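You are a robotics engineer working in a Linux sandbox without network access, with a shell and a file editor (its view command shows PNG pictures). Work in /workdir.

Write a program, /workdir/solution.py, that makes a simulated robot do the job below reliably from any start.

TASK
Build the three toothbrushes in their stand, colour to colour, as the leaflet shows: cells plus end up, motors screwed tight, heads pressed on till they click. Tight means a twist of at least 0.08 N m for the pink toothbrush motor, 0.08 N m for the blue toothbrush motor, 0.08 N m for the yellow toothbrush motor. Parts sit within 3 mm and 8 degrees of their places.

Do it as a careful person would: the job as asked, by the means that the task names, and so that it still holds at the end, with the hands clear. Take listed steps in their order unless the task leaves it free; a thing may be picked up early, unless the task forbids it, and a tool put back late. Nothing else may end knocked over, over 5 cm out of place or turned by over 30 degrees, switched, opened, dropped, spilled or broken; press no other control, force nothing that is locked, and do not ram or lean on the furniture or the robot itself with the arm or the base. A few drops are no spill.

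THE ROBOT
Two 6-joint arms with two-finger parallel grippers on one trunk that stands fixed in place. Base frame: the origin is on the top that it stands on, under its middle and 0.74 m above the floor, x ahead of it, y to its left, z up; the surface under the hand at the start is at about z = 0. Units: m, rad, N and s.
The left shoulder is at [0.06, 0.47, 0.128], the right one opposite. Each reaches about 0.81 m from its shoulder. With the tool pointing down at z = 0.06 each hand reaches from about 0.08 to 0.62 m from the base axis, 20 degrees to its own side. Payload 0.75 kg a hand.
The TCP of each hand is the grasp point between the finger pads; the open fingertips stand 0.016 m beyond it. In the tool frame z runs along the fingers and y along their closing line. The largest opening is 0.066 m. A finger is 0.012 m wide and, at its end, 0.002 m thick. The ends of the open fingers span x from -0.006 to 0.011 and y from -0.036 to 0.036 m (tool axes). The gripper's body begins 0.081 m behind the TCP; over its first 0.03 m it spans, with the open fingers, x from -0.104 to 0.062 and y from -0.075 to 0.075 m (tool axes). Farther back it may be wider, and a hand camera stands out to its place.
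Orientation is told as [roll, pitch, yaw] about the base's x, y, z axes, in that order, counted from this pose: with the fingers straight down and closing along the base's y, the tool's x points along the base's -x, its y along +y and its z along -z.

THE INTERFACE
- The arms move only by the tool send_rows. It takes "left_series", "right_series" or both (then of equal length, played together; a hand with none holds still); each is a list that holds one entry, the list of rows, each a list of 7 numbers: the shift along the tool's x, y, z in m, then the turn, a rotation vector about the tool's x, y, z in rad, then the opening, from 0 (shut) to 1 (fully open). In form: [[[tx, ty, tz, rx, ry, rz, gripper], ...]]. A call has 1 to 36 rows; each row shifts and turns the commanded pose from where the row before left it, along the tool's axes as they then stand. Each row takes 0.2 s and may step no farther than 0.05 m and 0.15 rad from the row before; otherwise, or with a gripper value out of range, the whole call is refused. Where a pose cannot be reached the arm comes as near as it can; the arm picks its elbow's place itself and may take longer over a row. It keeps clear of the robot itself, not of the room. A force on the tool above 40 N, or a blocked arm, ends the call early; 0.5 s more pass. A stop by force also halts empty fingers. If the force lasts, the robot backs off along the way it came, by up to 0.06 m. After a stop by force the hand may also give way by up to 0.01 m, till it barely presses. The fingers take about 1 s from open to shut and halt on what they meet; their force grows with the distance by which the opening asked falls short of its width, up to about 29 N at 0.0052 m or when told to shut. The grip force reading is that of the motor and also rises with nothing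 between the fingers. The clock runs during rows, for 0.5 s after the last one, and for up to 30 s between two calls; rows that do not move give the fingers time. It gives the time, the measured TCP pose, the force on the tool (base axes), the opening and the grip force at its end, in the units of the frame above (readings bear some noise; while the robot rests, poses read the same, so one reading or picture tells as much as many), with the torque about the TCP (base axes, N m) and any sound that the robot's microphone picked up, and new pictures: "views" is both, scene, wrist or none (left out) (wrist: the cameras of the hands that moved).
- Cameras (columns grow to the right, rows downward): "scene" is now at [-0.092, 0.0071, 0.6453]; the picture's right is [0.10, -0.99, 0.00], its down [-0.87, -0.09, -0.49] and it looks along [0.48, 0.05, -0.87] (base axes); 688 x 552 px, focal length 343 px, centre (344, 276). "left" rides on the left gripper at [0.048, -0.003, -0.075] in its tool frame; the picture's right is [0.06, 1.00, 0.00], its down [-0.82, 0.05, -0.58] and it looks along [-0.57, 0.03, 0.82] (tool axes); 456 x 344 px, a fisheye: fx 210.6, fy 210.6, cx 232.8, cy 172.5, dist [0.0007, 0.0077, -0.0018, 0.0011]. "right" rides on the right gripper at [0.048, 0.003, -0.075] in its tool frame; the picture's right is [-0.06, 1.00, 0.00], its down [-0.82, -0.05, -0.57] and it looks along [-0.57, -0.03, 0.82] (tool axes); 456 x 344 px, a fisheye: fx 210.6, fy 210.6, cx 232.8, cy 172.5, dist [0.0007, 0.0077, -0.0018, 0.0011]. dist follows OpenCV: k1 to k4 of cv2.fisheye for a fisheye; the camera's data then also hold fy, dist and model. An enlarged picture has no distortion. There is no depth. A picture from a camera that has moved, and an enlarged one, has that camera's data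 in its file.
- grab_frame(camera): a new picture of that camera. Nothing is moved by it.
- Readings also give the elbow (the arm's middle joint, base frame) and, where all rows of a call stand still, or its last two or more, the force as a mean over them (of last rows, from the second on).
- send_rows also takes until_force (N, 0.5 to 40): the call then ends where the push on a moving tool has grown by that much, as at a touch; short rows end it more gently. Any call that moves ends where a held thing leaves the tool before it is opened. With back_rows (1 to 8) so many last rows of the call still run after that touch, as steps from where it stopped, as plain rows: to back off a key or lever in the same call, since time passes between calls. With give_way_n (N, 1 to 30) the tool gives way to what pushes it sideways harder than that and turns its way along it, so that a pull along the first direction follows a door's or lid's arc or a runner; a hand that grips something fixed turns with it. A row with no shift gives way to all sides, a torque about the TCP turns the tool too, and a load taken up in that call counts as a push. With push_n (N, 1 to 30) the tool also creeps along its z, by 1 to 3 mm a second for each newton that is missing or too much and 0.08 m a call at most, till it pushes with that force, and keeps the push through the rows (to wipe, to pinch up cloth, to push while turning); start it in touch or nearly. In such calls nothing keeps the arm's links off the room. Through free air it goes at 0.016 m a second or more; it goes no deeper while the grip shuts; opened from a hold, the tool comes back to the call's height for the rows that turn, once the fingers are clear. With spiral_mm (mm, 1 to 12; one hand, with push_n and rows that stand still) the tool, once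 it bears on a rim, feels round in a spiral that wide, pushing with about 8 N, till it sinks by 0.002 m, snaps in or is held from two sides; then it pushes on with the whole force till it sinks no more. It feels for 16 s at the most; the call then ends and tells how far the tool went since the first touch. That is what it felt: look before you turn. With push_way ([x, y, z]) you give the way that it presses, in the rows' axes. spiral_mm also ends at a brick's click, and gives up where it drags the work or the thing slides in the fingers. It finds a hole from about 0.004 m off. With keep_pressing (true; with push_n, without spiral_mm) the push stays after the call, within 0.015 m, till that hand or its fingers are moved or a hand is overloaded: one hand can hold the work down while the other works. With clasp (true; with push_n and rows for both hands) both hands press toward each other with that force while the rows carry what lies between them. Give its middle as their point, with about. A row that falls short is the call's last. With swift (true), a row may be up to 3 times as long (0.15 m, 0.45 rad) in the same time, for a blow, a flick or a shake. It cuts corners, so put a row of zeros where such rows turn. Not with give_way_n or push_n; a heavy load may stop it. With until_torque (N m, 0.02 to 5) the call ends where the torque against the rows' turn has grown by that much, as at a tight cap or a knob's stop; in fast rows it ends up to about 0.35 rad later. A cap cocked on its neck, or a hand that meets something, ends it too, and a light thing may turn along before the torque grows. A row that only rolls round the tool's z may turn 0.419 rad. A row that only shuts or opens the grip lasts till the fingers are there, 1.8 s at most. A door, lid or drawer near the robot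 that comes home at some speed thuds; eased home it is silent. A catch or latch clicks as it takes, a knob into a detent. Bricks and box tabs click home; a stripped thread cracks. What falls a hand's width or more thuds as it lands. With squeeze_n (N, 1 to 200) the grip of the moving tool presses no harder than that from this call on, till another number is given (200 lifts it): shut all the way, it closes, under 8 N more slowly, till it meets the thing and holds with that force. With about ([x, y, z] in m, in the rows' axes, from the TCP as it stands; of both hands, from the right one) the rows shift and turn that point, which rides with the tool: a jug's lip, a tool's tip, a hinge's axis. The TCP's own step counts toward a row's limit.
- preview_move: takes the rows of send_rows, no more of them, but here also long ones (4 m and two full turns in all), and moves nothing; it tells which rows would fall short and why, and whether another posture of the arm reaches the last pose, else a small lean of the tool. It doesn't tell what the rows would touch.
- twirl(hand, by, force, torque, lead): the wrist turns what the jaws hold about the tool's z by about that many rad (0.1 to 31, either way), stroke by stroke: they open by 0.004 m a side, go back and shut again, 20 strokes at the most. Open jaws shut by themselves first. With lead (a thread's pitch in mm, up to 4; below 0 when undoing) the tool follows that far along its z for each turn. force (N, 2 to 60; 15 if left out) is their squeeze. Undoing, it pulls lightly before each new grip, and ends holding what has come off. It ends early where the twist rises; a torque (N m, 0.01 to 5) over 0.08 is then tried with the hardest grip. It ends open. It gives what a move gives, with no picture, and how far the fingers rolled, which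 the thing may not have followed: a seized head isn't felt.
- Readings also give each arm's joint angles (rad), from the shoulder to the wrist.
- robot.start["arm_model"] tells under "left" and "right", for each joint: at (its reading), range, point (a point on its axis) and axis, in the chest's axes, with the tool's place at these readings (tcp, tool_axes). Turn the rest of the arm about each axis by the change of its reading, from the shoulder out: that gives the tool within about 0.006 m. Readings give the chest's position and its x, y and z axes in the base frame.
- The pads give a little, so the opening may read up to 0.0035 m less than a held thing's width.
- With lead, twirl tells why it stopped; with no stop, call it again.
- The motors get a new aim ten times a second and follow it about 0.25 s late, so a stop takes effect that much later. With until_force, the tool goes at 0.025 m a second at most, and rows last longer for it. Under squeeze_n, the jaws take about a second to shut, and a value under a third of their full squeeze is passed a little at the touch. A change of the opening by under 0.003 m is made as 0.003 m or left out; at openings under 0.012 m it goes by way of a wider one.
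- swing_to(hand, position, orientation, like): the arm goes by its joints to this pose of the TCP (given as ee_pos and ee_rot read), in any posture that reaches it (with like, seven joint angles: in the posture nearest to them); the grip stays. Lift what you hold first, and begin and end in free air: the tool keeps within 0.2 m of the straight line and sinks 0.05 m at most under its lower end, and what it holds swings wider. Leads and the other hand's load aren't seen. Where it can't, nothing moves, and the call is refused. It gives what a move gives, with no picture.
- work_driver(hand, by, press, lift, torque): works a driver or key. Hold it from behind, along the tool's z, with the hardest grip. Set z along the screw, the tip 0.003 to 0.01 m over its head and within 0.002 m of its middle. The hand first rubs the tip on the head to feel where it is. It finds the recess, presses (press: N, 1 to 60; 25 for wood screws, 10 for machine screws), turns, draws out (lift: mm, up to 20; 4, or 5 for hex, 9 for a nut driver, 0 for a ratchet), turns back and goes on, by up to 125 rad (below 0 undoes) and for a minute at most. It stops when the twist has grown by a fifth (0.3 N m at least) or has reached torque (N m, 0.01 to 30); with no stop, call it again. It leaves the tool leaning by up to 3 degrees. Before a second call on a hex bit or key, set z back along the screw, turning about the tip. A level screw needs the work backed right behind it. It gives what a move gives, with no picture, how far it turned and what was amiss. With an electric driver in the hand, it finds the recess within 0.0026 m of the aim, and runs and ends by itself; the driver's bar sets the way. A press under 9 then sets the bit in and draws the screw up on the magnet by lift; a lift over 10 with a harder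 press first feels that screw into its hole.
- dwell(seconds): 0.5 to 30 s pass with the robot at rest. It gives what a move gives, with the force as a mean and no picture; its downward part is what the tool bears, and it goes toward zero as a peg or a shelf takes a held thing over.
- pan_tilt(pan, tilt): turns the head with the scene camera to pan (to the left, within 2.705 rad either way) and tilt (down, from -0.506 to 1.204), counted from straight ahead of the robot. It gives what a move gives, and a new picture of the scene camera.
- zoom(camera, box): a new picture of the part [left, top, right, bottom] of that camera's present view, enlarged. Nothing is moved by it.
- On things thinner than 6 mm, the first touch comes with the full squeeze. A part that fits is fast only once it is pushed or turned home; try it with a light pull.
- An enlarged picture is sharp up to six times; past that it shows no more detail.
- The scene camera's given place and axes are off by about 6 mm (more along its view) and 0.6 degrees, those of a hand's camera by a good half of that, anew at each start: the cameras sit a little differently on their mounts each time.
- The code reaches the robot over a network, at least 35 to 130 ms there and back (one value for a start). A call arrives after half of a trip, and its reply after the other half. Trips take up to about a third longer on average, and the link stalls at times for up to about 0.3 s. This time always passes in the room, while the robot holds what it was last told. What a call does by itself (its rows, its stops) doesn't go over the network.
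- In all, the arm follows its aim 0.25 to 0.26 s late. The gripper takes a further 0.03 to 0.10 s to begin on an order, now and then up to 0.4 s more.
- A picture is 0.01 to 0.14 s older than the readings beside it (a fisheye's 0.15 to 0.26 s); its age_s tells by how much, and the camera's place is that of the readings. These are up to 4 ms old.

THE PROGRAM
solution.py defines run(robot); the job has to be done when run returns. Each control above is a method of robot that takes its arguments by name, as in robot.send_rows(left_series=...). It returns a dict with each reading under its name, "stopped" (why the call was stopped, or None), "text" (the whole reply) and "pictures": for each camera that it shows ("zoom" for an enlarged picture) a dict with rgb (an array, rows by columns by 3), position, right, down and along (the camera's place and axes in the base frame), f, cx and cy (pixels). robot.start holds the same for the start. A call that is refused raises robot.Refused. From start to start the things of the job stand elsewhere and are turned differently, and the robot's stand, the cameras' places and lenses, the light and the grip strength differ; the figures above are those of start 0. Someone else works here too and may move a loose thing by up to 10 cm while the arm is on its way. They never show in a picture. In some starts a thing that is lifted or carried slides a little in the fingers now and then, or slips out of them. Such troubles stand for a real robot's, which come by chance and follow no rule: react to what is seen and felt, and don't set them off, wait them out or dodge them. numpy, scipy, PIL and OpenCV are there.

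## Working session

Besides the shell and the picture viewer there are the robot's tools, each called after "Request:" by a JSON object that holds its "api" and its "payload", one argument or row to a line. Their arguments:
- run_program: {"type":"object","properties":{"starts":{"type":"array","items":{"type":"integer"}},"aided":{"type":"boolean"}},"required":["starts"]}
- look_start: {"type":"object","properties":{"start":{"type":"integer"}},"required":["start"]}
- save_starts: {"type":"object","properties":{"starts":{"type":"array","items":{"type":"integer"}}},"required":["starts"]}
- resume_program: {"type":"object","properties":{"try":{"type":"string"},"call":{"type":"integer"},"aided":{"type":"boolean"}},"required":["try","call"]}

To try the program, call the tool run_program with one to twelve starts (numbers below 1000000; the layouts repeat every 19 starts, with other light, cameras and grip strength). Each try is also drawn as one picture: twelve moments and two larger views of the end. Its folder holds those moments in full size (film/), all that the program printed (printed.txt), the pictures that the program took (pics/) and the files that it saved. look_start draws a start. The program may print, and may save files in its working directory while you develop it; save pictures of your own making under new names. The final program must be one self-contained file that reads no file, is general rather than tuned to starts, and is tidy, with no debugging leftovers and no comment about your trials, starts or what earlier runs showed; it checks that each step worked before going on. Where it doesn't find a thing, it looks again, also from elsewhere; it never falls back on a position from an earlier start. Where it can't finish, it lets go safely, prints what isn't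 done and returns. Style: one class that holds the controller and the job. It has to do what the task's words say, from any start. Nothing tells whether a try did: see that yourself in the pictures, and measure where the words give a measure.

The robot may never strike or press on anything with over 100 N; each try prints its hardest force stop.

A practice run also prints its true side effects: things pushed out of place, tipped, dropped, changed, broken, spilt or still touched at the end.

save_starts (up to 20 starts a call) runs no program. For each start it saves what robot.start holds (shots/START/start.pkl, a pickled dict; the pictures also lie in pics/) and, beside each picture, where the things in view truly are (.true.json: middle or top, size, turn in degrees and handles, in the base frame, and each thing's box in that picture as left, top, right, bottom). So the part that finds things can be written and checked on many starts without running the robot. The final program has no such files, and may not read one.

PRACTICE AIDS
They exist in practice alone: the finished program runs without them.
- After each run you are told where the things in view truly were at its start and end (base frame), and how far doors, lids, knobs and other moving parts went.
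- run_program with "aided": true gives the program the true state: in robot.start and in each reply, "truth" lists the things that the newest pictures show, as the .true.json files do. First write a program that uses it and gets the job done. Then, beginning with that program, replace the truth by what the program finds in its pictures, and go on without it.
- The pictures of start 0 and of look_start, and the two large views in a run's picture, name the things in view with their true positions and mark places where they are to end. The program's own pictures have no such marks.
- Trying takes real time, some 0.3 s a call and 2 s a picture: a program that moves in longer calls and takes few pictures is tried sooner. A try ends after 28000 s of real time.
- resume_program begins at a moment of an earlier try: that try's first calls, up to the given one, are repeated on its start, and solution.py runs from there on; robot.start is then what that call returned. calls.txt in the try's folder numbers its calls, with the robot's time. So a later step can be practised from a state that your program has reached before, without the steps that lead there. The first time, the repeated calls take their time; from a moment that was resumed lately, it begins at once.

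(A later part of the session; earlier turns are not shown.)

View /workdir/v/a.png

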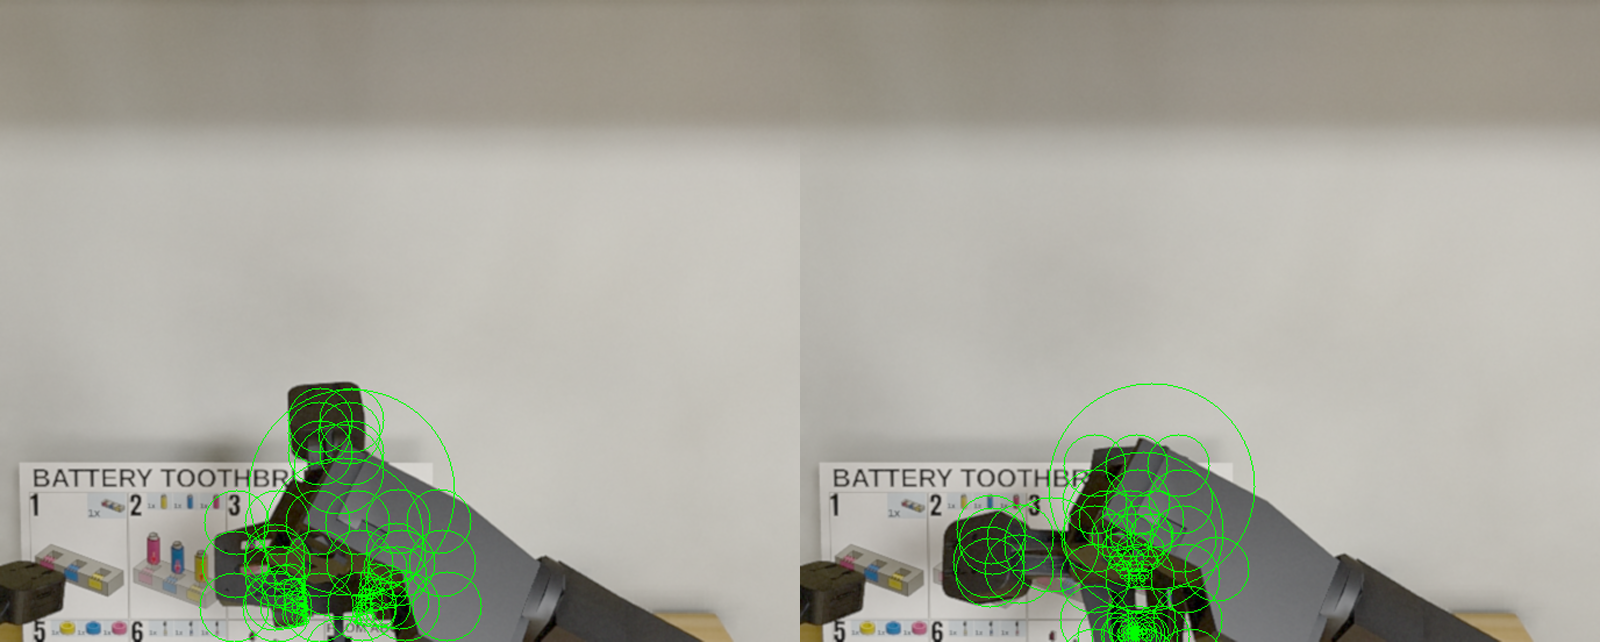

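```bash
cd /workdir; ls; ls runs | tail -20; wc -l src/*.py dev/*.py solution.py
```

```text
dev
mont.py
pics
runs
shots
solution.py
src
start0
v
004_start0
005_start0
006_start0
006_start15
006_start2
007_start0
007_start1
007_start12
007_start15
007_start7
008_start0
008_start12
008_start15
009_start15
009_start2
010_start12
010_start15
011_start15
011_start2
011_start6
   153 src/a_geometry.py
    70 src/b_things.py
   161 src/c_vision.py
   133 src/d_arm.py
   204 src/e_plan.py
   195 src/g_control.py
    21 dev/cam.py
    19 dev/core.py
    36 dev/exp.py
    68 dev/exp1.py
    23 dev/kin.py
    52 dev/lib.py
    32 dev/s1.py
    61 dev/s2.py
    64 dev/s3.py
    34 dev/s4.py
    50 dev/s5.py
    16 dev/s6.py
    21 dev/s7.py
    19 dev/s8.py
    10 dev/s9.py
    14 dev/sheet.py
    23 dev/t1.py
    34 dev/t2.py
    42 dev/t3.py
    39 dev/t4.py
    13 dev/t5.py
    57 dev/t6.py
    34 dev/t7.py
    31 dev/t8.py
    11 dev/tr.py
    12 dev/truth.py
   292 dev/vis.py
    59 solution.py
  2103 total
```

```bash
cd /workdir; cat runs/011_start2/trace.txt | cut -c1-220 | head -250
```

```text
   0.8 #3 eye arm=left hits=89 share=0.978 d=[ 1.3 -0.7  1.5  1.5  2.2  0.1]
   1.8 #6 eye arm=right hits=91 share=1 d=[ 1.9 -0.6  1.8  0.1  3.4 -0.9]
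   4.7 #8 look arm=left hits=95 share=0.66 d=[ 13.    7.6 -10.7  30.8 -53.2   1.2]
   7.2 #10 look arm=right hits=80 share=0.661 d=[  4.2  -6.1  -6.5 -24.4 -40.   21.6]
   7.2 #10 PLAN part=yellow handle arm=right lean=0 cost=0.716
  10.6 #13 look arm=right hits=107 share=0.622 d=[ 0.7  0.1 -0.4 -4.4 -3.3 -1.8]
  10.6 #13 refit part=yellow handle share=0.901 d=[ 0.1  0.   0.2  1.6  3.8 -6.5] at=[ 63.1 -42.   14.2] pic=1
  13.3 #15 near d=[-0.3  1.8  0.1  4.4 -0.8 -3.2]
  14.1 #16 at d=[-0.8  0.8 -0.7  5.4 -1.2 -0.8]
  15.7 #18 settled d=[-0.2 -0.1  0.7 -2.   1.8  4.7]
  16.7 #19 shut op=21.3 f=25.8 d=[0.3 0.7 0.5 1.9 1.3 1.6]
  18.3 #20 lifted op=21.3
  20.3 #23 look arm=right hits=171 share=0.747 d=[ 0.2 -0.3 -0.1 -4.2 -2.8  0.1]
  20.3 #23 load part=yellow handle hits=175 share=0.439 d=[-0.2 -0.   1.1 -4.1  5.4  2. ] pic=2
  21.4 #24   fix d=[ 0.5  0.6 -0.   3.5 -1.4 -3.6]
  22.2 #25   fix d=[ 0.7 -0.   0.4 -2.3  1.9  5.3]
  41.0 #26 pushed z=24.6 d=[  1.    0.4 -28.4   6.6  -1.6  -6.4] F=[-0.8 -3.2  8.7] op=20.7 x={'stopped': None, "right joints allow a turn about the tool's z of": [2.967, -2.967], 'the right tool went since the first tou
  41.0 #28 look arm=right hits=164 share=0.698 d=[ 0.1 -0.2  0.5  2.2  9.3  0.4]
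  41.0 #28 load part=yellow handle hits=122 share=0.297 d=[  -2.1   -0.2   -6.5   11.9  -68.5 -168.3] pic=3
  42.3 #29 opened d=[-0.1 -0.3 -2.2 -3.4 -0.9  2.7]
  44.7 #34 look arm=right hits=175 share=0.689 d=[0.1 0.2 0.5 0.2 3.6 0.1]
  44.7 #34 refit part=yellow handle share=0.709 d=[-0.4 -0.4  2.  -1.1  5.6 62. ] at=[  0.2 -61.7  26.4] pic=4
  44.7 #35 truth t=[[1.0, -62.0, 61.0, -86.0, 0]]
  44.7 #35 PLAN part=dry cell arm=right lean=0 cost=0.537
  52.1 #38 look arm=right hits=84 share=0.706 d=[-0.6 -0.3  0.4 -0.7 -0.9 -1.6]
  52.1 #38 refit part=dry cell share=0.604 d=[-0.2 -0.3 -0.   2.2 -1.2  0. ] at=[-67.2 -26.3  14. ] pic=5
  54.7 #40 near d=[-1.   0.   1.6  5.   0.6  2.5]
  55.5 #41 at d=[-0.3 -0.4 -0.8 -5.2  1.6  0.2]
  55.5 #41 settled d=[-0.3 -0.4 -0.8 -5.2  1.6  0.2]
  56.7 #42 shut op=12.6 f=25.9 d=[ 0.5 -1.1 -2.2 -8.2 -1.8  0.2]
  58.3 #43 lifted op=12.6
  61.8 #46 look arm=right hits=116 share=0.72 d=[ 0.3  0.2  0.4  2.9 -3.3 -1.8]
  61.8 #46 load part=dry cell hits=153 share=0.63 d=[-0.3 -0.3  0.4  6.3 -6.8 -3.1] pic=6
  61.8 #46 refit part=yellow handle share=0.886 d=[ 0.1 -0.2 -0.1 -1.3 -1.3 -0. ] at=[  0.2 -61.9  26.3] pic=7
  62.9 #47   fix d=[-0.8  1.1  1.   2.1  1.5  1.5]
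  63.6 #48   fix d=[-1.1 -0.4 -0.9 -2.5  1.6 -1. ]
  83.5 #49 pushed z=57.3 d=[  1.3   1.5 -41.7   2.3  -7.2 -18.6] F=[-0.1 -5.2  9.6] op=12.6 x={'stopped': None, "right joints allow a turn about the tool's z of": [2.793, -3.142], 'the right tool went since the first tou
  83.5 #51 look arm=right hits=113 share=0.681 d=[ 0.3  0.4  0.2  4.1 -1.1 -1.2]
  83.5 #51 load part=dry cell hits=30 share=0.13 d=[ -4.3   0.2   0.5  -3.  -62.8  -0.4] pic=8
  84.7 #52 opened d=[ -4.   -0.3  -2.4 -11.8  13.6   2.1]
  87.1 #57 look arm=right hits=155 share=0.638 d=[-0.3 -0.2 -0.1 -2.4  2.3  1.7]
  87.1 #57 refit part=dry cell share=0.391 d=[-0.2 -0.3 -1.5  6.7 -0.5 -0. ] at=[  1.1 -61.1  55.8] pic=9
  87.1 #58 truth t=[[1.0, -62.0, 82.0, 149.0, 0]]
  87.1 #58 PLAN part=yellow motor arm=right lean=12 cost=0.456
  91.1 #61 look arm=right hits=50 share=0.617 d=[-0.1  0.2 -0.9  0.2 -3.2  2.2]
  91.1 #61 refit part=yellow motor share=1 d=[0.2 0.  0.5 0.7 0.  0. ] at=[  60.2 -191.    14.5] pic=10
  94.2 #63 near d=[-2.8  1.5 -1.5 -4.   6.6 -8.2]
  95.0 #64 at d=[ 0.5 -0.3  0.5  0.7 -4.3  1.7]
  95.0 #64 settled d=[ 0.5 -0.3  0.5  0.7 -4.3  1.7]
  96.1 #65 shut op=23.8 f=25.9 d=[ 0.8 -0.6  0.5  1.  -7.9  3.2]
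  97.7 #66 lifted op=23.8
 101.5 #69 look arm=right hits=150 share=0.746 d=[ 0.9  0.   0.1 -3.2 -6.8  2.5]
 101.5 #69 load part=yellow motor hits=74 share=0.226 d=[  1.9  -0.   -6.7  -0.9 -39.6  -0.4] pic=11
 101.5 #69 refit part=yellow handle share=0.762 d=[-0.   0.1 -0.  -2.2  0.8  0. ] at=[  0.2 -61.8  26.3] pic=12
 102.6 #70   fix d=[ 0.4  1.4  2.   5.6 -0.8  2. ]
 103.6 #71   fix d=[-0.   1.1  2.1  3.3 -1.6 -4.9]
 121.2 #72 pushed z=93.3 d=[ -0.   -0.4  -5.7   1.5  -5.  -18.1] F=[-1.3 -3.5  5.1] op=23.8 x={'stopped': None, "right joints allow a turn about the tool's z of": [3.491, -2.443], 'the right tool went since the first tou
 121.2 #74 look arm=right hits=170 share=0.825 d=[ 0.2 -0.1 -0.1 -3.2 -4.   0.4]
 121.2 #74 load part=yellow motor hits=145 share=0.474 d=[ -0.   -0.9  -0.   -5.1 -15.4  -1.4] pic=13
 122.4 #75 opened d=[ -0.    1.   -1.1  -6.3 -10.6   0.9]
 125.2 #80 look arm=right hits=200 share=0.533 d=[-0.2  0.5  0.6 -1.3  5.2  0.1]
 125.2 #80 refit part=yellow motor share=0.774 d=[ -0.2   0.4   2.1 -11.   -6.4  -0. ] at=[  0.8 -61.6  95.5] pic=14
 125.2 #81 truth t=[[1.0, -62.0, 135.0, -46.0, 0]]
 129.3 #84 look arm=right hits=207 share=0.683 d=[-0.3 -0.3  0.2 -3.   5.2  0.6]
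 129.3 #84 refit part=yellow motor share=0.611 d=[-0.   0.1 -1.3  7.  -1.4 -0. ] at=[  0.8 -61.5  94.2] pic=15
 133.4 #87 at d=[-0.3 -1.5  0.3 -2.  -1.7  0.5] q=[ 1.3  0.2  1.7 -0.   1.3 -0. ]
 168.9 #88 twirled d=[   -0.7    -0.5    -2.1     6.8     4.7 -2079.7] op=37.8 x={'stopped': None, 'fingers rolled': 6.301, 'strokes': 5} T=[  90. -100.   30.]
 168.9 #89 truth t=[[1.0, -62.0, 133.0, -43.0, 0]]
 196.3 #90 twirled d=[   -0.5     0.6    -1.9     6.9     4.8 -2077.7] op=37.8 x={'stopped': None, 'fingers rolled': 6.301, 'strokes': 3} T=[-90.  10.   0.]
 196.3 #91 truth t=[[1.0, -61.0, 131.0, -40.0, 0]]
 223.7 #92 twirled d=[   -0.7    -0.5    -4.5    11.8     3.3 -2087. ] op=37.8 x={'stopped': None, 'fingers rolled': 6.301, 'strokes': 3} T=[  0. -40.  60.]
 223.7 #93 truth t=[[1.0, -62.0, 129.0, -39.0, 0]]
 226.6 #98 look arm=right hits=147 share=0.693 d=[-0.2  1.5  0.   5.5 -3.2 -1.9]
 226.6 #98 refit part=yellow motor share=0.626 d=[-0.5 -0.1 -5.7 -8.1 10.9  0. ] at=[  0.3 -61.6  88.5] pic=16
 226.6 #98 PLAN part=yellow ring arm=right lean=0 cost=2.11
 234.7 #101 look arm=right hits=55 share=0.696 d=[ 0.1 -1.6  0.4 -0.9 -3.6  1. ]
 234.7 #101 refit part=yellow ring share=0.602 d=[-1.1  0.6 -0.1  0.1 -0.4 -0. ] at=[  54.9 -305.4   -0.1] pic=17
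 237.3 #103 near d=[ 0.7  0.9  0.4 -1.5  0.3 -2.1]
 238.1 #104 at d=[-0.   0.4  0.1 -2.2 -1.  -0.6]
 238.1 #104 settled d=[-0.   0.4  0.1 -2.2 -1.  -0.6]
 239.3 #105 shut op=16.5 f=25.8 d=[-0.1  0.  -0.8 -2.3 -1.1 -0.7]
 240.3 #106 lifted op=16.5
 244.9 #109 look arm=right hits=146 share=0.629 d=[ 0.2 -0.1  0.  -0.2 -2.   2.5]
 244.9 #109 load part=yellow ring hits=110 share=0.688 d=[-0.5  0.2  1.7  3.1  9.9  1.6] pic=18
 244.9 #109 refit part=yellow motor share=0.676 d=[ 0.1  0.2 -0.   1.3 -2.  -0. ] at=[  0.4 -61.4  88.5] pic=19
 245.9 #110   fix d=[ 2.6  1.   0.7 -1.  -3.4 -2.6]
 246.8 #111   fix d=[ 0.9  1.8  2.8 10.6 -4.4 -2.8]
 267.1 #112 pushed z=147 d=[ -0.    2.2 -26.8  31.1  -7.3 -23.3] F=[1.3 0.7 5.3] op=16.5 x={'stopped': None, "right joints allow a turn about the tool's z of": [1.92, -4.014], 'the right tool went since the first touch':
 267.1 #114 look arm=right hits=154 share=0.65 d=[-0.1  0.7 -0.2  0.4 -0.   1.7]
 267.1 #114 load part=yellow ring hits=40 share=0.248 d=[-0.2 -0.   0.2  1.2 -4.5 -0.7] pic=20
 268.4 #115 opened d=[-2.7  0.2  0.6  1.1 -8.   0.5]
 270.8 #120 look arm=right hits=160 share=0.635 d=[-0.2 -0.1  0.3  0.7 -1.7  1.3]
 270.8 #120 refit part=yellow ring share=0.735 d=[ 0.6 -0.5 -0.4 -8.5 -0.5 -0. ] at=[  1.5 -60.5 146.4] pic=21
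 270.8 #121 truth t=[[1.0, -60.0, 152.0, 59.0, 180]]
 270.8 #121 PLAN part=yellow head arm=right lean=36 cost=1.26
 280.1 #124 look arm=right hits=108 share=0.59 d=[-0.6  0.1  0.1  2.8  3.1  1.1]
 280.1 #124 refit part=yellow head share=0.698 d=[-0.4 -0.   0.1  3.  -0.9 -5.4] at=[  -0.4 -135.    14.6] pic=22
 282.7 #126 near d=[-0.5  0.4  1.2 -1.4  0.7  1.8]
 283.5 #127 at d=[ 0.8  1.8 -0.6 -1.1  1.4 -0.6]
 286.7 #131 settled d=[ 0.5 -0.3 -0.5 -1.2 -4.7 -0.8]
 287.7 #132 shut op=9.8 f=26 d=[ 0.4  0.4 -0.5  2.  -4.7  1.6]
 289.3 #133 lifted op=9.8
 292.5 #136 look arm=right hits=126 share=0.603 d=[-0.5  0.4 -0.4 -0.8  2.5  2.4]
 292.5 #136 load part=yellow head hits=154 share=0.602 d=[-0.3 -0.3  0.  -0.8 -1.7  2.7] pic=23
 292.5 #136 refit part=yellow motor share=0.61 d=[-0.9 -0.1 -0.   0.7  0.1  0. ] at=[ -0.5 -61.6  88.5] pic=24
 293.8 #137   fix d=[-0.5  1.5  2.2  2.2 -4.4  2.4]
 294.5 #138   fix d=[-0.2 -1.6  0.7 -1.2 -0.4 -4.6]
 312.1 #139 pushed z=170 d=[  0.    3.6  -3.1  37.9 -12.9 -16. ] F=[ 0.5 -1.9  9.2] op=9.8 x={'stopped': None, "right joints allow a turn about the tool's z of": [4.538, -1.571], 'the right tool went since the first touc
 312.1 #141 look arm=right hits=111 share=0.584 d=[ 0.3  0.2 -0.9 -1.7  2.6 -1.7]
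 312.1 #141 load part=yellow head hits=151 share=0.568 d=[-0.1 -0.6 -0.3  8.4 -2.7  4. ] pic=25
 313.8 #142 opened d=[  1.6  -0.3  -0.2  -8.2 -11.2   1.9]
 316.3 #147 look arm=right hits=110 share=0.618 d=[ 0.4  0.8  0.5 -0.3  1.2  0.2]
 316.3 #147 refit part=yellow head share=0.0476 d=[ 0.  -1.2  0.2  4.5  1.2  1.4] at=[ -0.6 -59.  171.1] pic=26
 316.3 #148 truth t=[]
```

```bash
cd /workdir; cat src/a_geometry.py src/b_things.py src/c_vision.py
```

```text
"""Builds three battery toothbrushes in their stand with a two-armed robot.

The world frame is that of the work board: its origin lies on the table under the middle of the stand, y runs along
the stand towards the pink pocket and x points away from the labels. A part's own frame has its origin in the middle
of its foot and z along its axis. Poses are 4 x 4 matrices, units are m, rad and N.
"""
from types import SimpleNamespace as Record

import cv2
import numpy as np
from scipy.spatial import ConvexHull
from scipy.spatial.transform import Rotation

X, Y, Z = np.eye(3)
PINK, BLUE, YELLOW, PURPLE, WHITE, BLACK, GREEN, WOOD = range(8)
ANY = -1


# ---------------------------------------------------------------------------------------------------------------------
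# Poses

def frame(position=(0, 0, 0), axes=np.eye(3)):
    pose = np.eye(4)
    pose[:3, 3], pose[:3, :3] = position, axes
    return pose


def rotation(vector):
    return cv2.Rodrigues(np.asarray(vector, float))[0]


def inverse(pose):
    return frame(-pose[:3, :3].T @ pose[:3, 3], pose[:3, :3].T)


def apply(pose, points):
    return np.asarray(points, float) @ pose[:3, :3].T + pose[:3, 3]


def norm(vectors):
    return np.sqrt(np.sum(np.square(vectors), axis=-1))


def unit(vectors):
    return np.asarray(vectors, float) / np.maximum(norm(vectors), 1e-12)[..., None]


def cross(a, b):
    return a[..., [1, 2, 0]] * b[..., [2, 0, 1]] - a[..., [2, 0, 1]] * b[..., [1, 2, 0]]


def angle_between(a, b):
    return np.arccos(np.clip(unit(a) @ unit(b), -1, 1))


def turn_onto(a, b):
    """The least rotation that takes direction a to direction b."""
    return rotation(unit(cross(a, b)) * angle_between(a, b))


def shifted(pose, shift):
    return frame(pose[:3, 3] + shift, pose[:3, :3])


def nudged(pose, step):
    """The pose shifted by step[:3] and turned about its own origin by step[3:], both in the outer axes."""
    return frame(pose[:3, 3] + step[:3], rotation(step[3:]) @ pose[:3, :3])


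def offset(pose, reference):
    """The step that nudges the reference to the pose."""
    turn = Rotation.from_matrix(pose[:3, :3] @ reference[:3, :3].T).as_rotvec()
    return np.concatenate([pose[:3, 3] - reference[:3, 3], turn])


def ramp(value, zero, one):
    return np.clip((value - zero) / (one - zero), 0, 1)


# ---------------------------------------------------------------------------------------------------------------------
# Shapes: convex solids and flat marks, each with its colour and the colour expected beyond its outline

def solid(points, colour, beyond=ANY):
    points = np.asarray(points, float)
    hull = ConvexHull(points)
    planes, face = np.unique(hull.equations.round(6), axis=0, return_inverse=True)
    face = face.ravel()
    edges = np.array([(*np.delete(hull.simplices[i], k), face[i], face[j]) for i, row in enumerate(hull.neighbors)
                      for k, j in enumerate(row) if i < j and face[i] != face[j]])
    centre = (points.max(0) + points.min(0)) / 2
    return Record(points=points[hull.vertices], planes=planes, ends=points[edges[:, :2]], faces=edges[:, 2:],
                  centre=centre, radius=norm(points - centre).max(), colour=colour, beyond=beyond)


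def mark(corners, facing, colour, beyond=ANY, hole=False):
    corners = np.asarray(corners, float)
    return Record(points=corners, planes=None, ends=np.stack([corners, np.roll(corners, -1, 0)], 1), facing=facing,
                  centre=corners.mean(0), colour=colour, beyond=beyond, hole=hole)


def circle(radius, height, at=(0, 0), sides=24):
    angles = np.arange(sides) * 2 * np.pi / sides
    return np.column_stack([at[0] + radius * np.cos(angles), at[1] + radius * np.sin(angles), np.full(sides, height)])


def rounded_square(half_x, half_y, height, power):
    points = circle(1, height, sides=32)
    points[:, :2] = np.sign(points[:, :2]) * np.abs(points[:, :2]) ** (2 / power) * [half_x, half_y]
    return points


def rectangle(xs, ys, height):
    return np.array([(xs[0], ys[0], height), (xs[1], ys[0], height), (xs[1], ys[1], height), (xs[0], ys[1], height)])


def lathe(profile, colour, beyond=ANY, at=(0, 0)):
    return solid(np.vstack([circle(radius, height, at) for radius, height in profile]), colour, beyond)


def block(xs, ys, zs, colour, beyond=ANY, bevel=0.0):
    corners = np.vstack([rectangle(xs, ys, z) for z in zs])
    inward = np.sign(corners.mean(0) - corners) * bevel
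    return solid(np.vstack([corners + inward * (1 - axis) for axis in (X, Y, Z)]), colour, beyond)


def silhouette(shape, eye):
    """The edges that make up the shape's outline as seen from the eye."""
    if shape.planes is None:
        return shape.ends if unit(eye - shape.centre) @ shape.facing > 0.2 else shape.ends[:0]
    front = shape.planes[:, :3] @ eye + shape.planes[:, 3] > 0
    return shape.ends[front[shape.faces[:, 0]] != front[shape.faces[:, 1]]]


def hidden_by(shapes, eye, points, slack=0.0005):
    """Which of the points lie behind or within one of the solids."""
    rays = points - eye
    length = norm(rays)
    hidden = np.zeros(len(points), bool)
    for shape in shapes:
        if shape.planes is None:
            continue
        towards = shape.centre - eye
        near = towards @ towards - (rays @ towards / length) ** 2 < shape.radius ** 2
        if near.any():
            start = shape.planes[:, :3] @ eye + shape.planes[:, 3] + slack / 2
            slope = rays[near] @ shape.planes[:, :3].T + 1e-12
            crossing = -start / slope
            enter = np.where(slope < 0, crossing, 0).max(1)
            leave = np.where(slope > 0, crossing, np.inf).min(1)
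            hidden[near] |= (enter < leave) & (enter < 1 - slack / length[near])
    return hidden


# ---------------------------------------------------------------------------------------------------------------------
# The things of the job

COLOUR_NAMES = {PINK: 'pink', BLUE: 'blue', YELLOW: 'yellow', PURPLE: 'dry'}
POCKET_Y = {PINK: 0.062, BLUE: 0.0, YELLOW: -0.062}
BOARD_HALF, BOARD_TOP, STAND_TOP = np.array([0.095, 0.280]), 0.014, 0.050
HOLDER_Y = (0.135, 0.191, 0.247)


def board_shapes():
    shapes = [block((-0.0301, 0.0301), (-0.0941, 0.0941), (BOARD_TOP, STAND_TOP), WHITE, GREEN, 0.0013),
              block((-0.0343, 0.0343), (-0.0985, 0.0985), (BOARD_TOP, 0.019), BLACK, GREEN),
              mark(rectangle((-0.092, 0.092), (-0.2769, 0.2769), 0.0143), Z, GREEN, WOOD)]
    for y in HOLDER_Y:
        shapes += [block((0.0451, 0.0749), (y - 0.0168, y + 0.0168), (BOARD_TOP, 0.022), BLACK, GREEN),
                   lathe([(0.0115, BOARD_TOP), (0.0115, 0.028)], BLACK, GREEN, (-0.030, y)),
                   lathe([(0.009, BOARD_TOP), (0.009, 0.024)], BLACK, GREEN, (0.060, -y))]
    for colour, y in POCKET_Y.items():
        front = rectangle((0.0236, 0.0465), (y - 0.0172, y + 0.0172), -0.0301)[:, ::-1]
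        shapes += [mark(rectangle((-0.0263, -0.0156), (y - 0.0128, y + 0.0128), STAND_TOP), Z, colour, WHITE),
                   mark(front, -X, colour, WHITE)]
    return shapes


def part_shapes(kind, colour):
    if kind == 'handle':
        body = [rounded_square(0.0111 - inset, 0.0130 - inset, height, 3.2)
                for inset, height in ((0.0016, 0), (0, 0.002), (0, 0.0605), (0.0016, 0.0623))]
        return [solid(np.vstack(body), colour), lathe([(0.0095, 0.0615), (0.0095, 0.070)], WHITE),
                mark(circle(0.0075, 0.070), Z, WHITE, hole=True)]
    if kind == 'cell':
        return [lathe([(0.0071, 0), (0.0071, 0.0338)], PURPLE), lathe([(0.0071, 0.0338), (0.0071, 0.0487)], WHITE)]
    if kind == 'motor':
        return [lathe([(0.0126, 0), (0.0126, 0.034), (0.009, 0.0598)], colour),
                lathe([(0.004, 0.059), (0.004, 0.080), (0.0024, 0.082)], WHITE)]
    if kind == 'ring':
        return [lathe([(0.009, 0), (0.009, 0.008)], colour)]
    return [lathe([(0.0071, 0), (0.0071, 0.015)], WHITE), lathe([(0.0071, 0.015), (0.0058, 0.0267)], colour),
            lathe([(0.0058, 0.0267), (0.0032, 0.039)], WHITE), lathe([(0.0032, 0.038), (0.0029, 0.053)], WHITE),
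            block((-0.0022, 0.0028), (-0.0053, 0.0053), (0.052, 0.0753), WHITE, bevel=0.001),
            block((-0.011, -0.0022), (-0.0042, 0.0042), (0.0565, 0.0728), colour)]


BOARD = board_shapes()


# How the parts are taken and put. bulk: cylinders (radius, from, to) that fill the part; grips: (height on the part,
# width there, turns about its axis); depth: where along the tool's z the part's axis crosses the pads; turns: those
# about its axis at which it fits its place.
ALL_ROUND = np.radians(np.arange(0, 360, 15))
HALF_TURNS = np.array([0, np.pi])
LEANS = (0, 12, -12, 24, -24, 36, -36, 47, -47, 58, -58, 72, -72, 90, -90)
FORMS = {
    'handle': Record(length=0.070, bulk=[(0.0135, 0, 0.062), (0.0095, 0.062, 0.070)], depth=0.009, turns=HALF_TURNS,
                     grips=[(0.050, 0.026, HALF_TURNS), (0.050, 0.023, HALF_TURNS + np.pi / 2)]),
    'cell': Record(length=0.050, bulk=[(0.007, 0, 0.050)], depth=0.011, turns=ALL_ROUND,
                   grips=[(0.041, 0.014, ALL_ROUND)]),
    'motor': Record(length=0.082, bulk=[(0.0126, 0, 0.045), (0.0105, 0.045, 0.060), (0.004, 0.060, 0.082)], depth=0.009,
                    turns=ALL_ROUND, grips=[(0.030, 0.025, ALL_ROUND)]),
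    'ring': Record(length=0.008, bulk=[(0.009, 0, 0.008)], depth=0.0135, turns=ALL_ROUND,
                   grips=[(0.0045, 0.018, ALL_ROUND)]),
    'head': Record(length=0.075, bulk=[(0.007, 0, 0.035), (0.0055, 0.035, 0.075)], depth=0.009, turns=np.zeros(1),
                   grips=[(0.062, 0.011, HALF_TURNS)])}


def make_part(kind, colour):
    return Record(kind=kind, colour=colour, name=f'{COLOUR_NAMES[colour]} {kind}', form=FORMS[kind],
                  shapes=part_shapes(kind, colour), pose=None, placed=False)


# ---------------------------------------------------------------------------------------------------------------------
# Pictures

def colour_shares(rgb):
    """How well each pixel matches each of the eight colours, from 0 to 1."""
    hue, saturation, value = cv2.split(cv2.cvtColor(rgb, cv2.COLOR_RGB2HSV))
    hue = np.where(hue < 12, hue + 360, hue)
    lit = ramp(value, 0.10, 0.18)

    def band(a, b, c, d):
        return np.minimum(ramp(hue, a, b), ramp(hue, d, c))
    return np.dstack([
        band(298, 315, 352, 365) * ramp(saturation, 0.15, 0.28) * lit,
        band(188, 198, 224, 236) * ramp(saturation, 0.25, 0.42) * lit,
        band(41, 47, 66, 80) * ramp(saturation, 0.42, 0.62) * lit,
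        band(232, 244, 285, 300) * ramp(saturation, 0.22, 0.38) * lit,
        ramp(saturation, 0.27, 0.15) * ramp(value, 0.26, 0.38),
        ramp(value, 0.33, 0.22) * ramp(saturation * value, 0.11, 0.06),
        band(85, 110, 178, 192) * ramp(saturation, 0.10, 0.20) * ramp(value, 0.06, 0.12),
        band(12, 22, 42, 48) * ramp(saturation, 0.18, 0.30) * lit]).astype(np.float32)


def white_gains(rgb):
    """Channel gains that take the colour cast out of a camera's pictures."""
    _, saturation, value = cv2.split(cv2.cvtColor(rgb, cv2.COLOR_RGB2HSV))
    pale = rgb[(saturation < 55) & (value > 130) & (value < 245)]
    white = np.median(pale, axis=0) if len(pale) > 200 else np.ones(3)
    return white.mean() / white


def told_pose(picture):
    """The camera's pose in the base frame as the robot tells it."""
    u, _, v = np.linalg.svd(np.column_stack([picture['right'], picture['down'], picture['along']]))
    return frame(picture['position'], u @ v)


def make_view(picture, gains, pose):
    """A picture made ready for measuring; covers lists the (shapes, pose) of what may hide things in it."""
    rgb = cv2.GaussianBlur(picture['rgb'].astype(np.float32) * np.float32(gains / 255), (0, 0), 0.6)
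    return Record(rgb=rgb, pose=pose, f=picture['f'], centre=np.array([picture['cx'], picture['cy']]) - 0.45,
                  dist=picture['dist'] if picture.get('model') == 'fisheye' else None,
                  size=np.array(rgb.shape[1::-1]), covers=[])


def project(view, points):
    local = (points - view.pose[:3, 3]) @ view.pose[:3, :3]
    if view.dist is None:
        scale = 1 / np.maximum(local[..., 2], 1e-4)
    else:
        radius = norm(local[..., :2]) + 1e-12
        angle = np.minimum(np.arctan2(radius, local[..., 2]), 1.45)
        scale = angle * np.polyval([*view.dist[::-1], 1], angle ** 2) / radius
    return view.f * scale[..., None] * local[..., :2] + view.centre


def rays(view, pixels):
    """The directions in which the pixels look."""
    flat = (np.asarray(pixels, float) - view.centre) / view.f
    if view.dist is None:
        return unit(np.concatenate([flat, np.ones_like(flat[..., :1])], axis=-1)) @ view.pose[:3, :3].T
    angle = bent = norm(flat)[..., None]
    for _ in range(3):
        angle = bent / np.polyval([*view.dist[::-1], 1], angle ** 2)
    return np.concatenate([unit(flat) * np.sin(angle), np.cos(angle)], axis=-1) @ view.pose[:3, :3].T


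def in_picture(view, pixels, margin=3):
    inside = np.all((pixels > margin) & (pixels < view.size - 1 - margin), axis=-1)
    return inside if view.dist is None else inside & (norm(pixels - view.centre) < 1.08 * view.f)


def covered(view, points, covers):
    hidden = np.zeros(len(points), bool)
    for shapes, pose in covers:
        back = inverse(pose)
        hidden |= hidden_by(shapes, apply(back, view.pose[:3, 3]), apply(back, points))
    return hidden


def outline(view, shapes, pose, covers, spacing):
    """The visible points of the shapes' outlines; rows of point, outward direction, colour, colour beyond, shape."""
    eye = apply(inverse(pose), view.pose[:3, 3])
    rows = [np.zeros((0, 9))]
    for number, shape in enumerate(shapes):
        ends = silhouette(shape, eye)
        if not len(ends):
            continue
        along = ends[:, 1] - ends[:, 0]
        spans = norm(cross(unit(ends[:, 0] - eye), unit(ends[:, 1] - eye))) * view.f / spacing + 1e-9
        total = np.cumsum(spans)
        at = np.arange(0.5, total[-1], max(1, total[-1] / 160))
        edge = np.searchsorted(total, at)
        points = ends[edge, 1] - along[edge] * ((total[edge] - at) / spans[edge])[:, None]
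        outward = unit(cross(points - eye, along[edge]))
        outward *= np.sign(np.sum(outward * (points - shape.centre), axis=1))[:, None]
        if shape.planes is None and shape.hole:
            outward = -outward
        rows.append(np.hstack([points, outward, np.tile([shape.colour, shape.beyond, number], (len(points), 1))]))
    rows = np.vstack(rows)
    rows = rows[in_picture(view, project(view, apply(pose, rows[:, :3])))]
    return rows[~covered(view, apply(pose, rows[:, :3]), [(shapes, pose), *view.covers, *covers])]


def find_edges(view, rows, pose, reach):
    """Searches up to reach pixels across each outline point; gives the edge pixels, normals and qualities."""
    points, outward = apply(pose, rows[:, :3]), rows[:, 3:6] @ pose[:3, :3].T
    at = project(view, points)
    tangent = unit(project(view, points + 1e-5 * cross(unit(points - view.pose[:3, 3]), outward)) - at)
    normal = tangent[:, ::-1] * [1, -1]
    normal *= np.sign(np.sum(normal * (project(view, points + 1e-5 * outward) - at), axis=1))[:, None]
    pad, count = 3, 2 * reach + 1
    steps = np.arange(-reach - pad, reach + pad + 1)
    grid = at[:, None] + steps[:, None] * normal[:, None]
    rgb = sum(cv2.remap(view.rgb, (grid + k * tangent[:, None]).astype(np.float32), None, cv2.INTER_LINEAR,
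                        borderMode=cv2.BORDER_REPLICATE) for k in (-1, 0, 1)) / 3
    shares = colour_shares(rgb)
    index, colour, beyond = np.arange(len(rows)), rows[:, 6].astype(int), rows[:, 7].astype(int)
    own = shares[index, :, colour]
    other = np.where((beyond == ANY)[:, None], 1 - own, shares[index, :, beyond])
    slope = norm(rgb[:, 2:] - rgb[:, :-2])
    before, peak, after = (slope[:, pad + k:pad + k + count] for k in (-2, -1, 0))
    quality = (np.maximum(own[:, :count], own[:, 1:count + 1])
               * np.maximum(other[:, 2 * pad:], other[:, 2 * pad - 1:-1])
               * ramp(peak, 0.02, 0.12) * (peak >= before) * (peak >= after) * in_picture(view, grid[:, pad:-pad], 2))
    best = np.argmax(quality * (0.3 + peak) * np.exp(-0.5 * (steps[pad:-pad] / reach) ** 2), axis=1)
    a, b, c = before[index, best], peak[index, best], after[index, best]
    shift = best - reach + np.clip(0.5 * (a - c) / np.minimum(a - 2 * b + c, -1e-6), -0.5, 0.5)
    return at + shift[:, None] * normal, normal, quality[index, best]


def fit(views, shapes, start, spread, reaches=(12, 6, 3, 2), covers=(), spacing=5):
    """Moves the shapes from the start pose till their outlines lie on the edges in the views.

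    spread is the covariance of the start pose. The result holds the pose, the information that the edges give on it,
    the number of outline points that met an edge (hits) and their share of all that should be visible.
    """
    pose, weight = start, np.linalg.inv(spread)
    for reach in reaches:
        expected, seen = 0, []
        for view in views:
            rows = outline(view, shapes, pose, covers, spacing)
            expected += len(rows)
            if len(rows):
                pixels, normals, quality = find_edges(view, rows, pose, reach)
                good = quality > 0.2
                seen.append((view, rows[good], pixels[good], normals[good], quality[good]))
        for scale in (0.6 * reach, 0.3 * reach, max(0.15 * reach, 0.5)):
            information, gradient, hits = np.zeros((6, 6)), np.zeros(6), 0
            for view, rows, pixels, normals, quality in seen:
                points = apply(pose, rows[:, :3])
                moved = np.sum((project(view, points + 1e-5 * np.eye(4, 3)[:, None]) - pixels) * normals, axis=-1)
                errors, slopes = moved[3], (moved[:3] - moved[3]).T / 1e-5
                slopes = np.hstack([slopes, cross(points - pose[:3, 3], slopes)])
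                weighted = slopes.T * quality / (1 + (errors / scale) ** 2) ** 2 / max(scale, 1) ** 2
                information += weighted @ slopes
                gradient += weighted @ errors
                hits += np.sum(np.abs(errors) < 1.2)
            pose = nudged(pose, -np.linalg.solve(information + weight, gradient + weight @ offset(pose, start)))
    return Record(pose=pose, information=information, hits=hits, share=hits / max(expected, 1), seen=seen)
```

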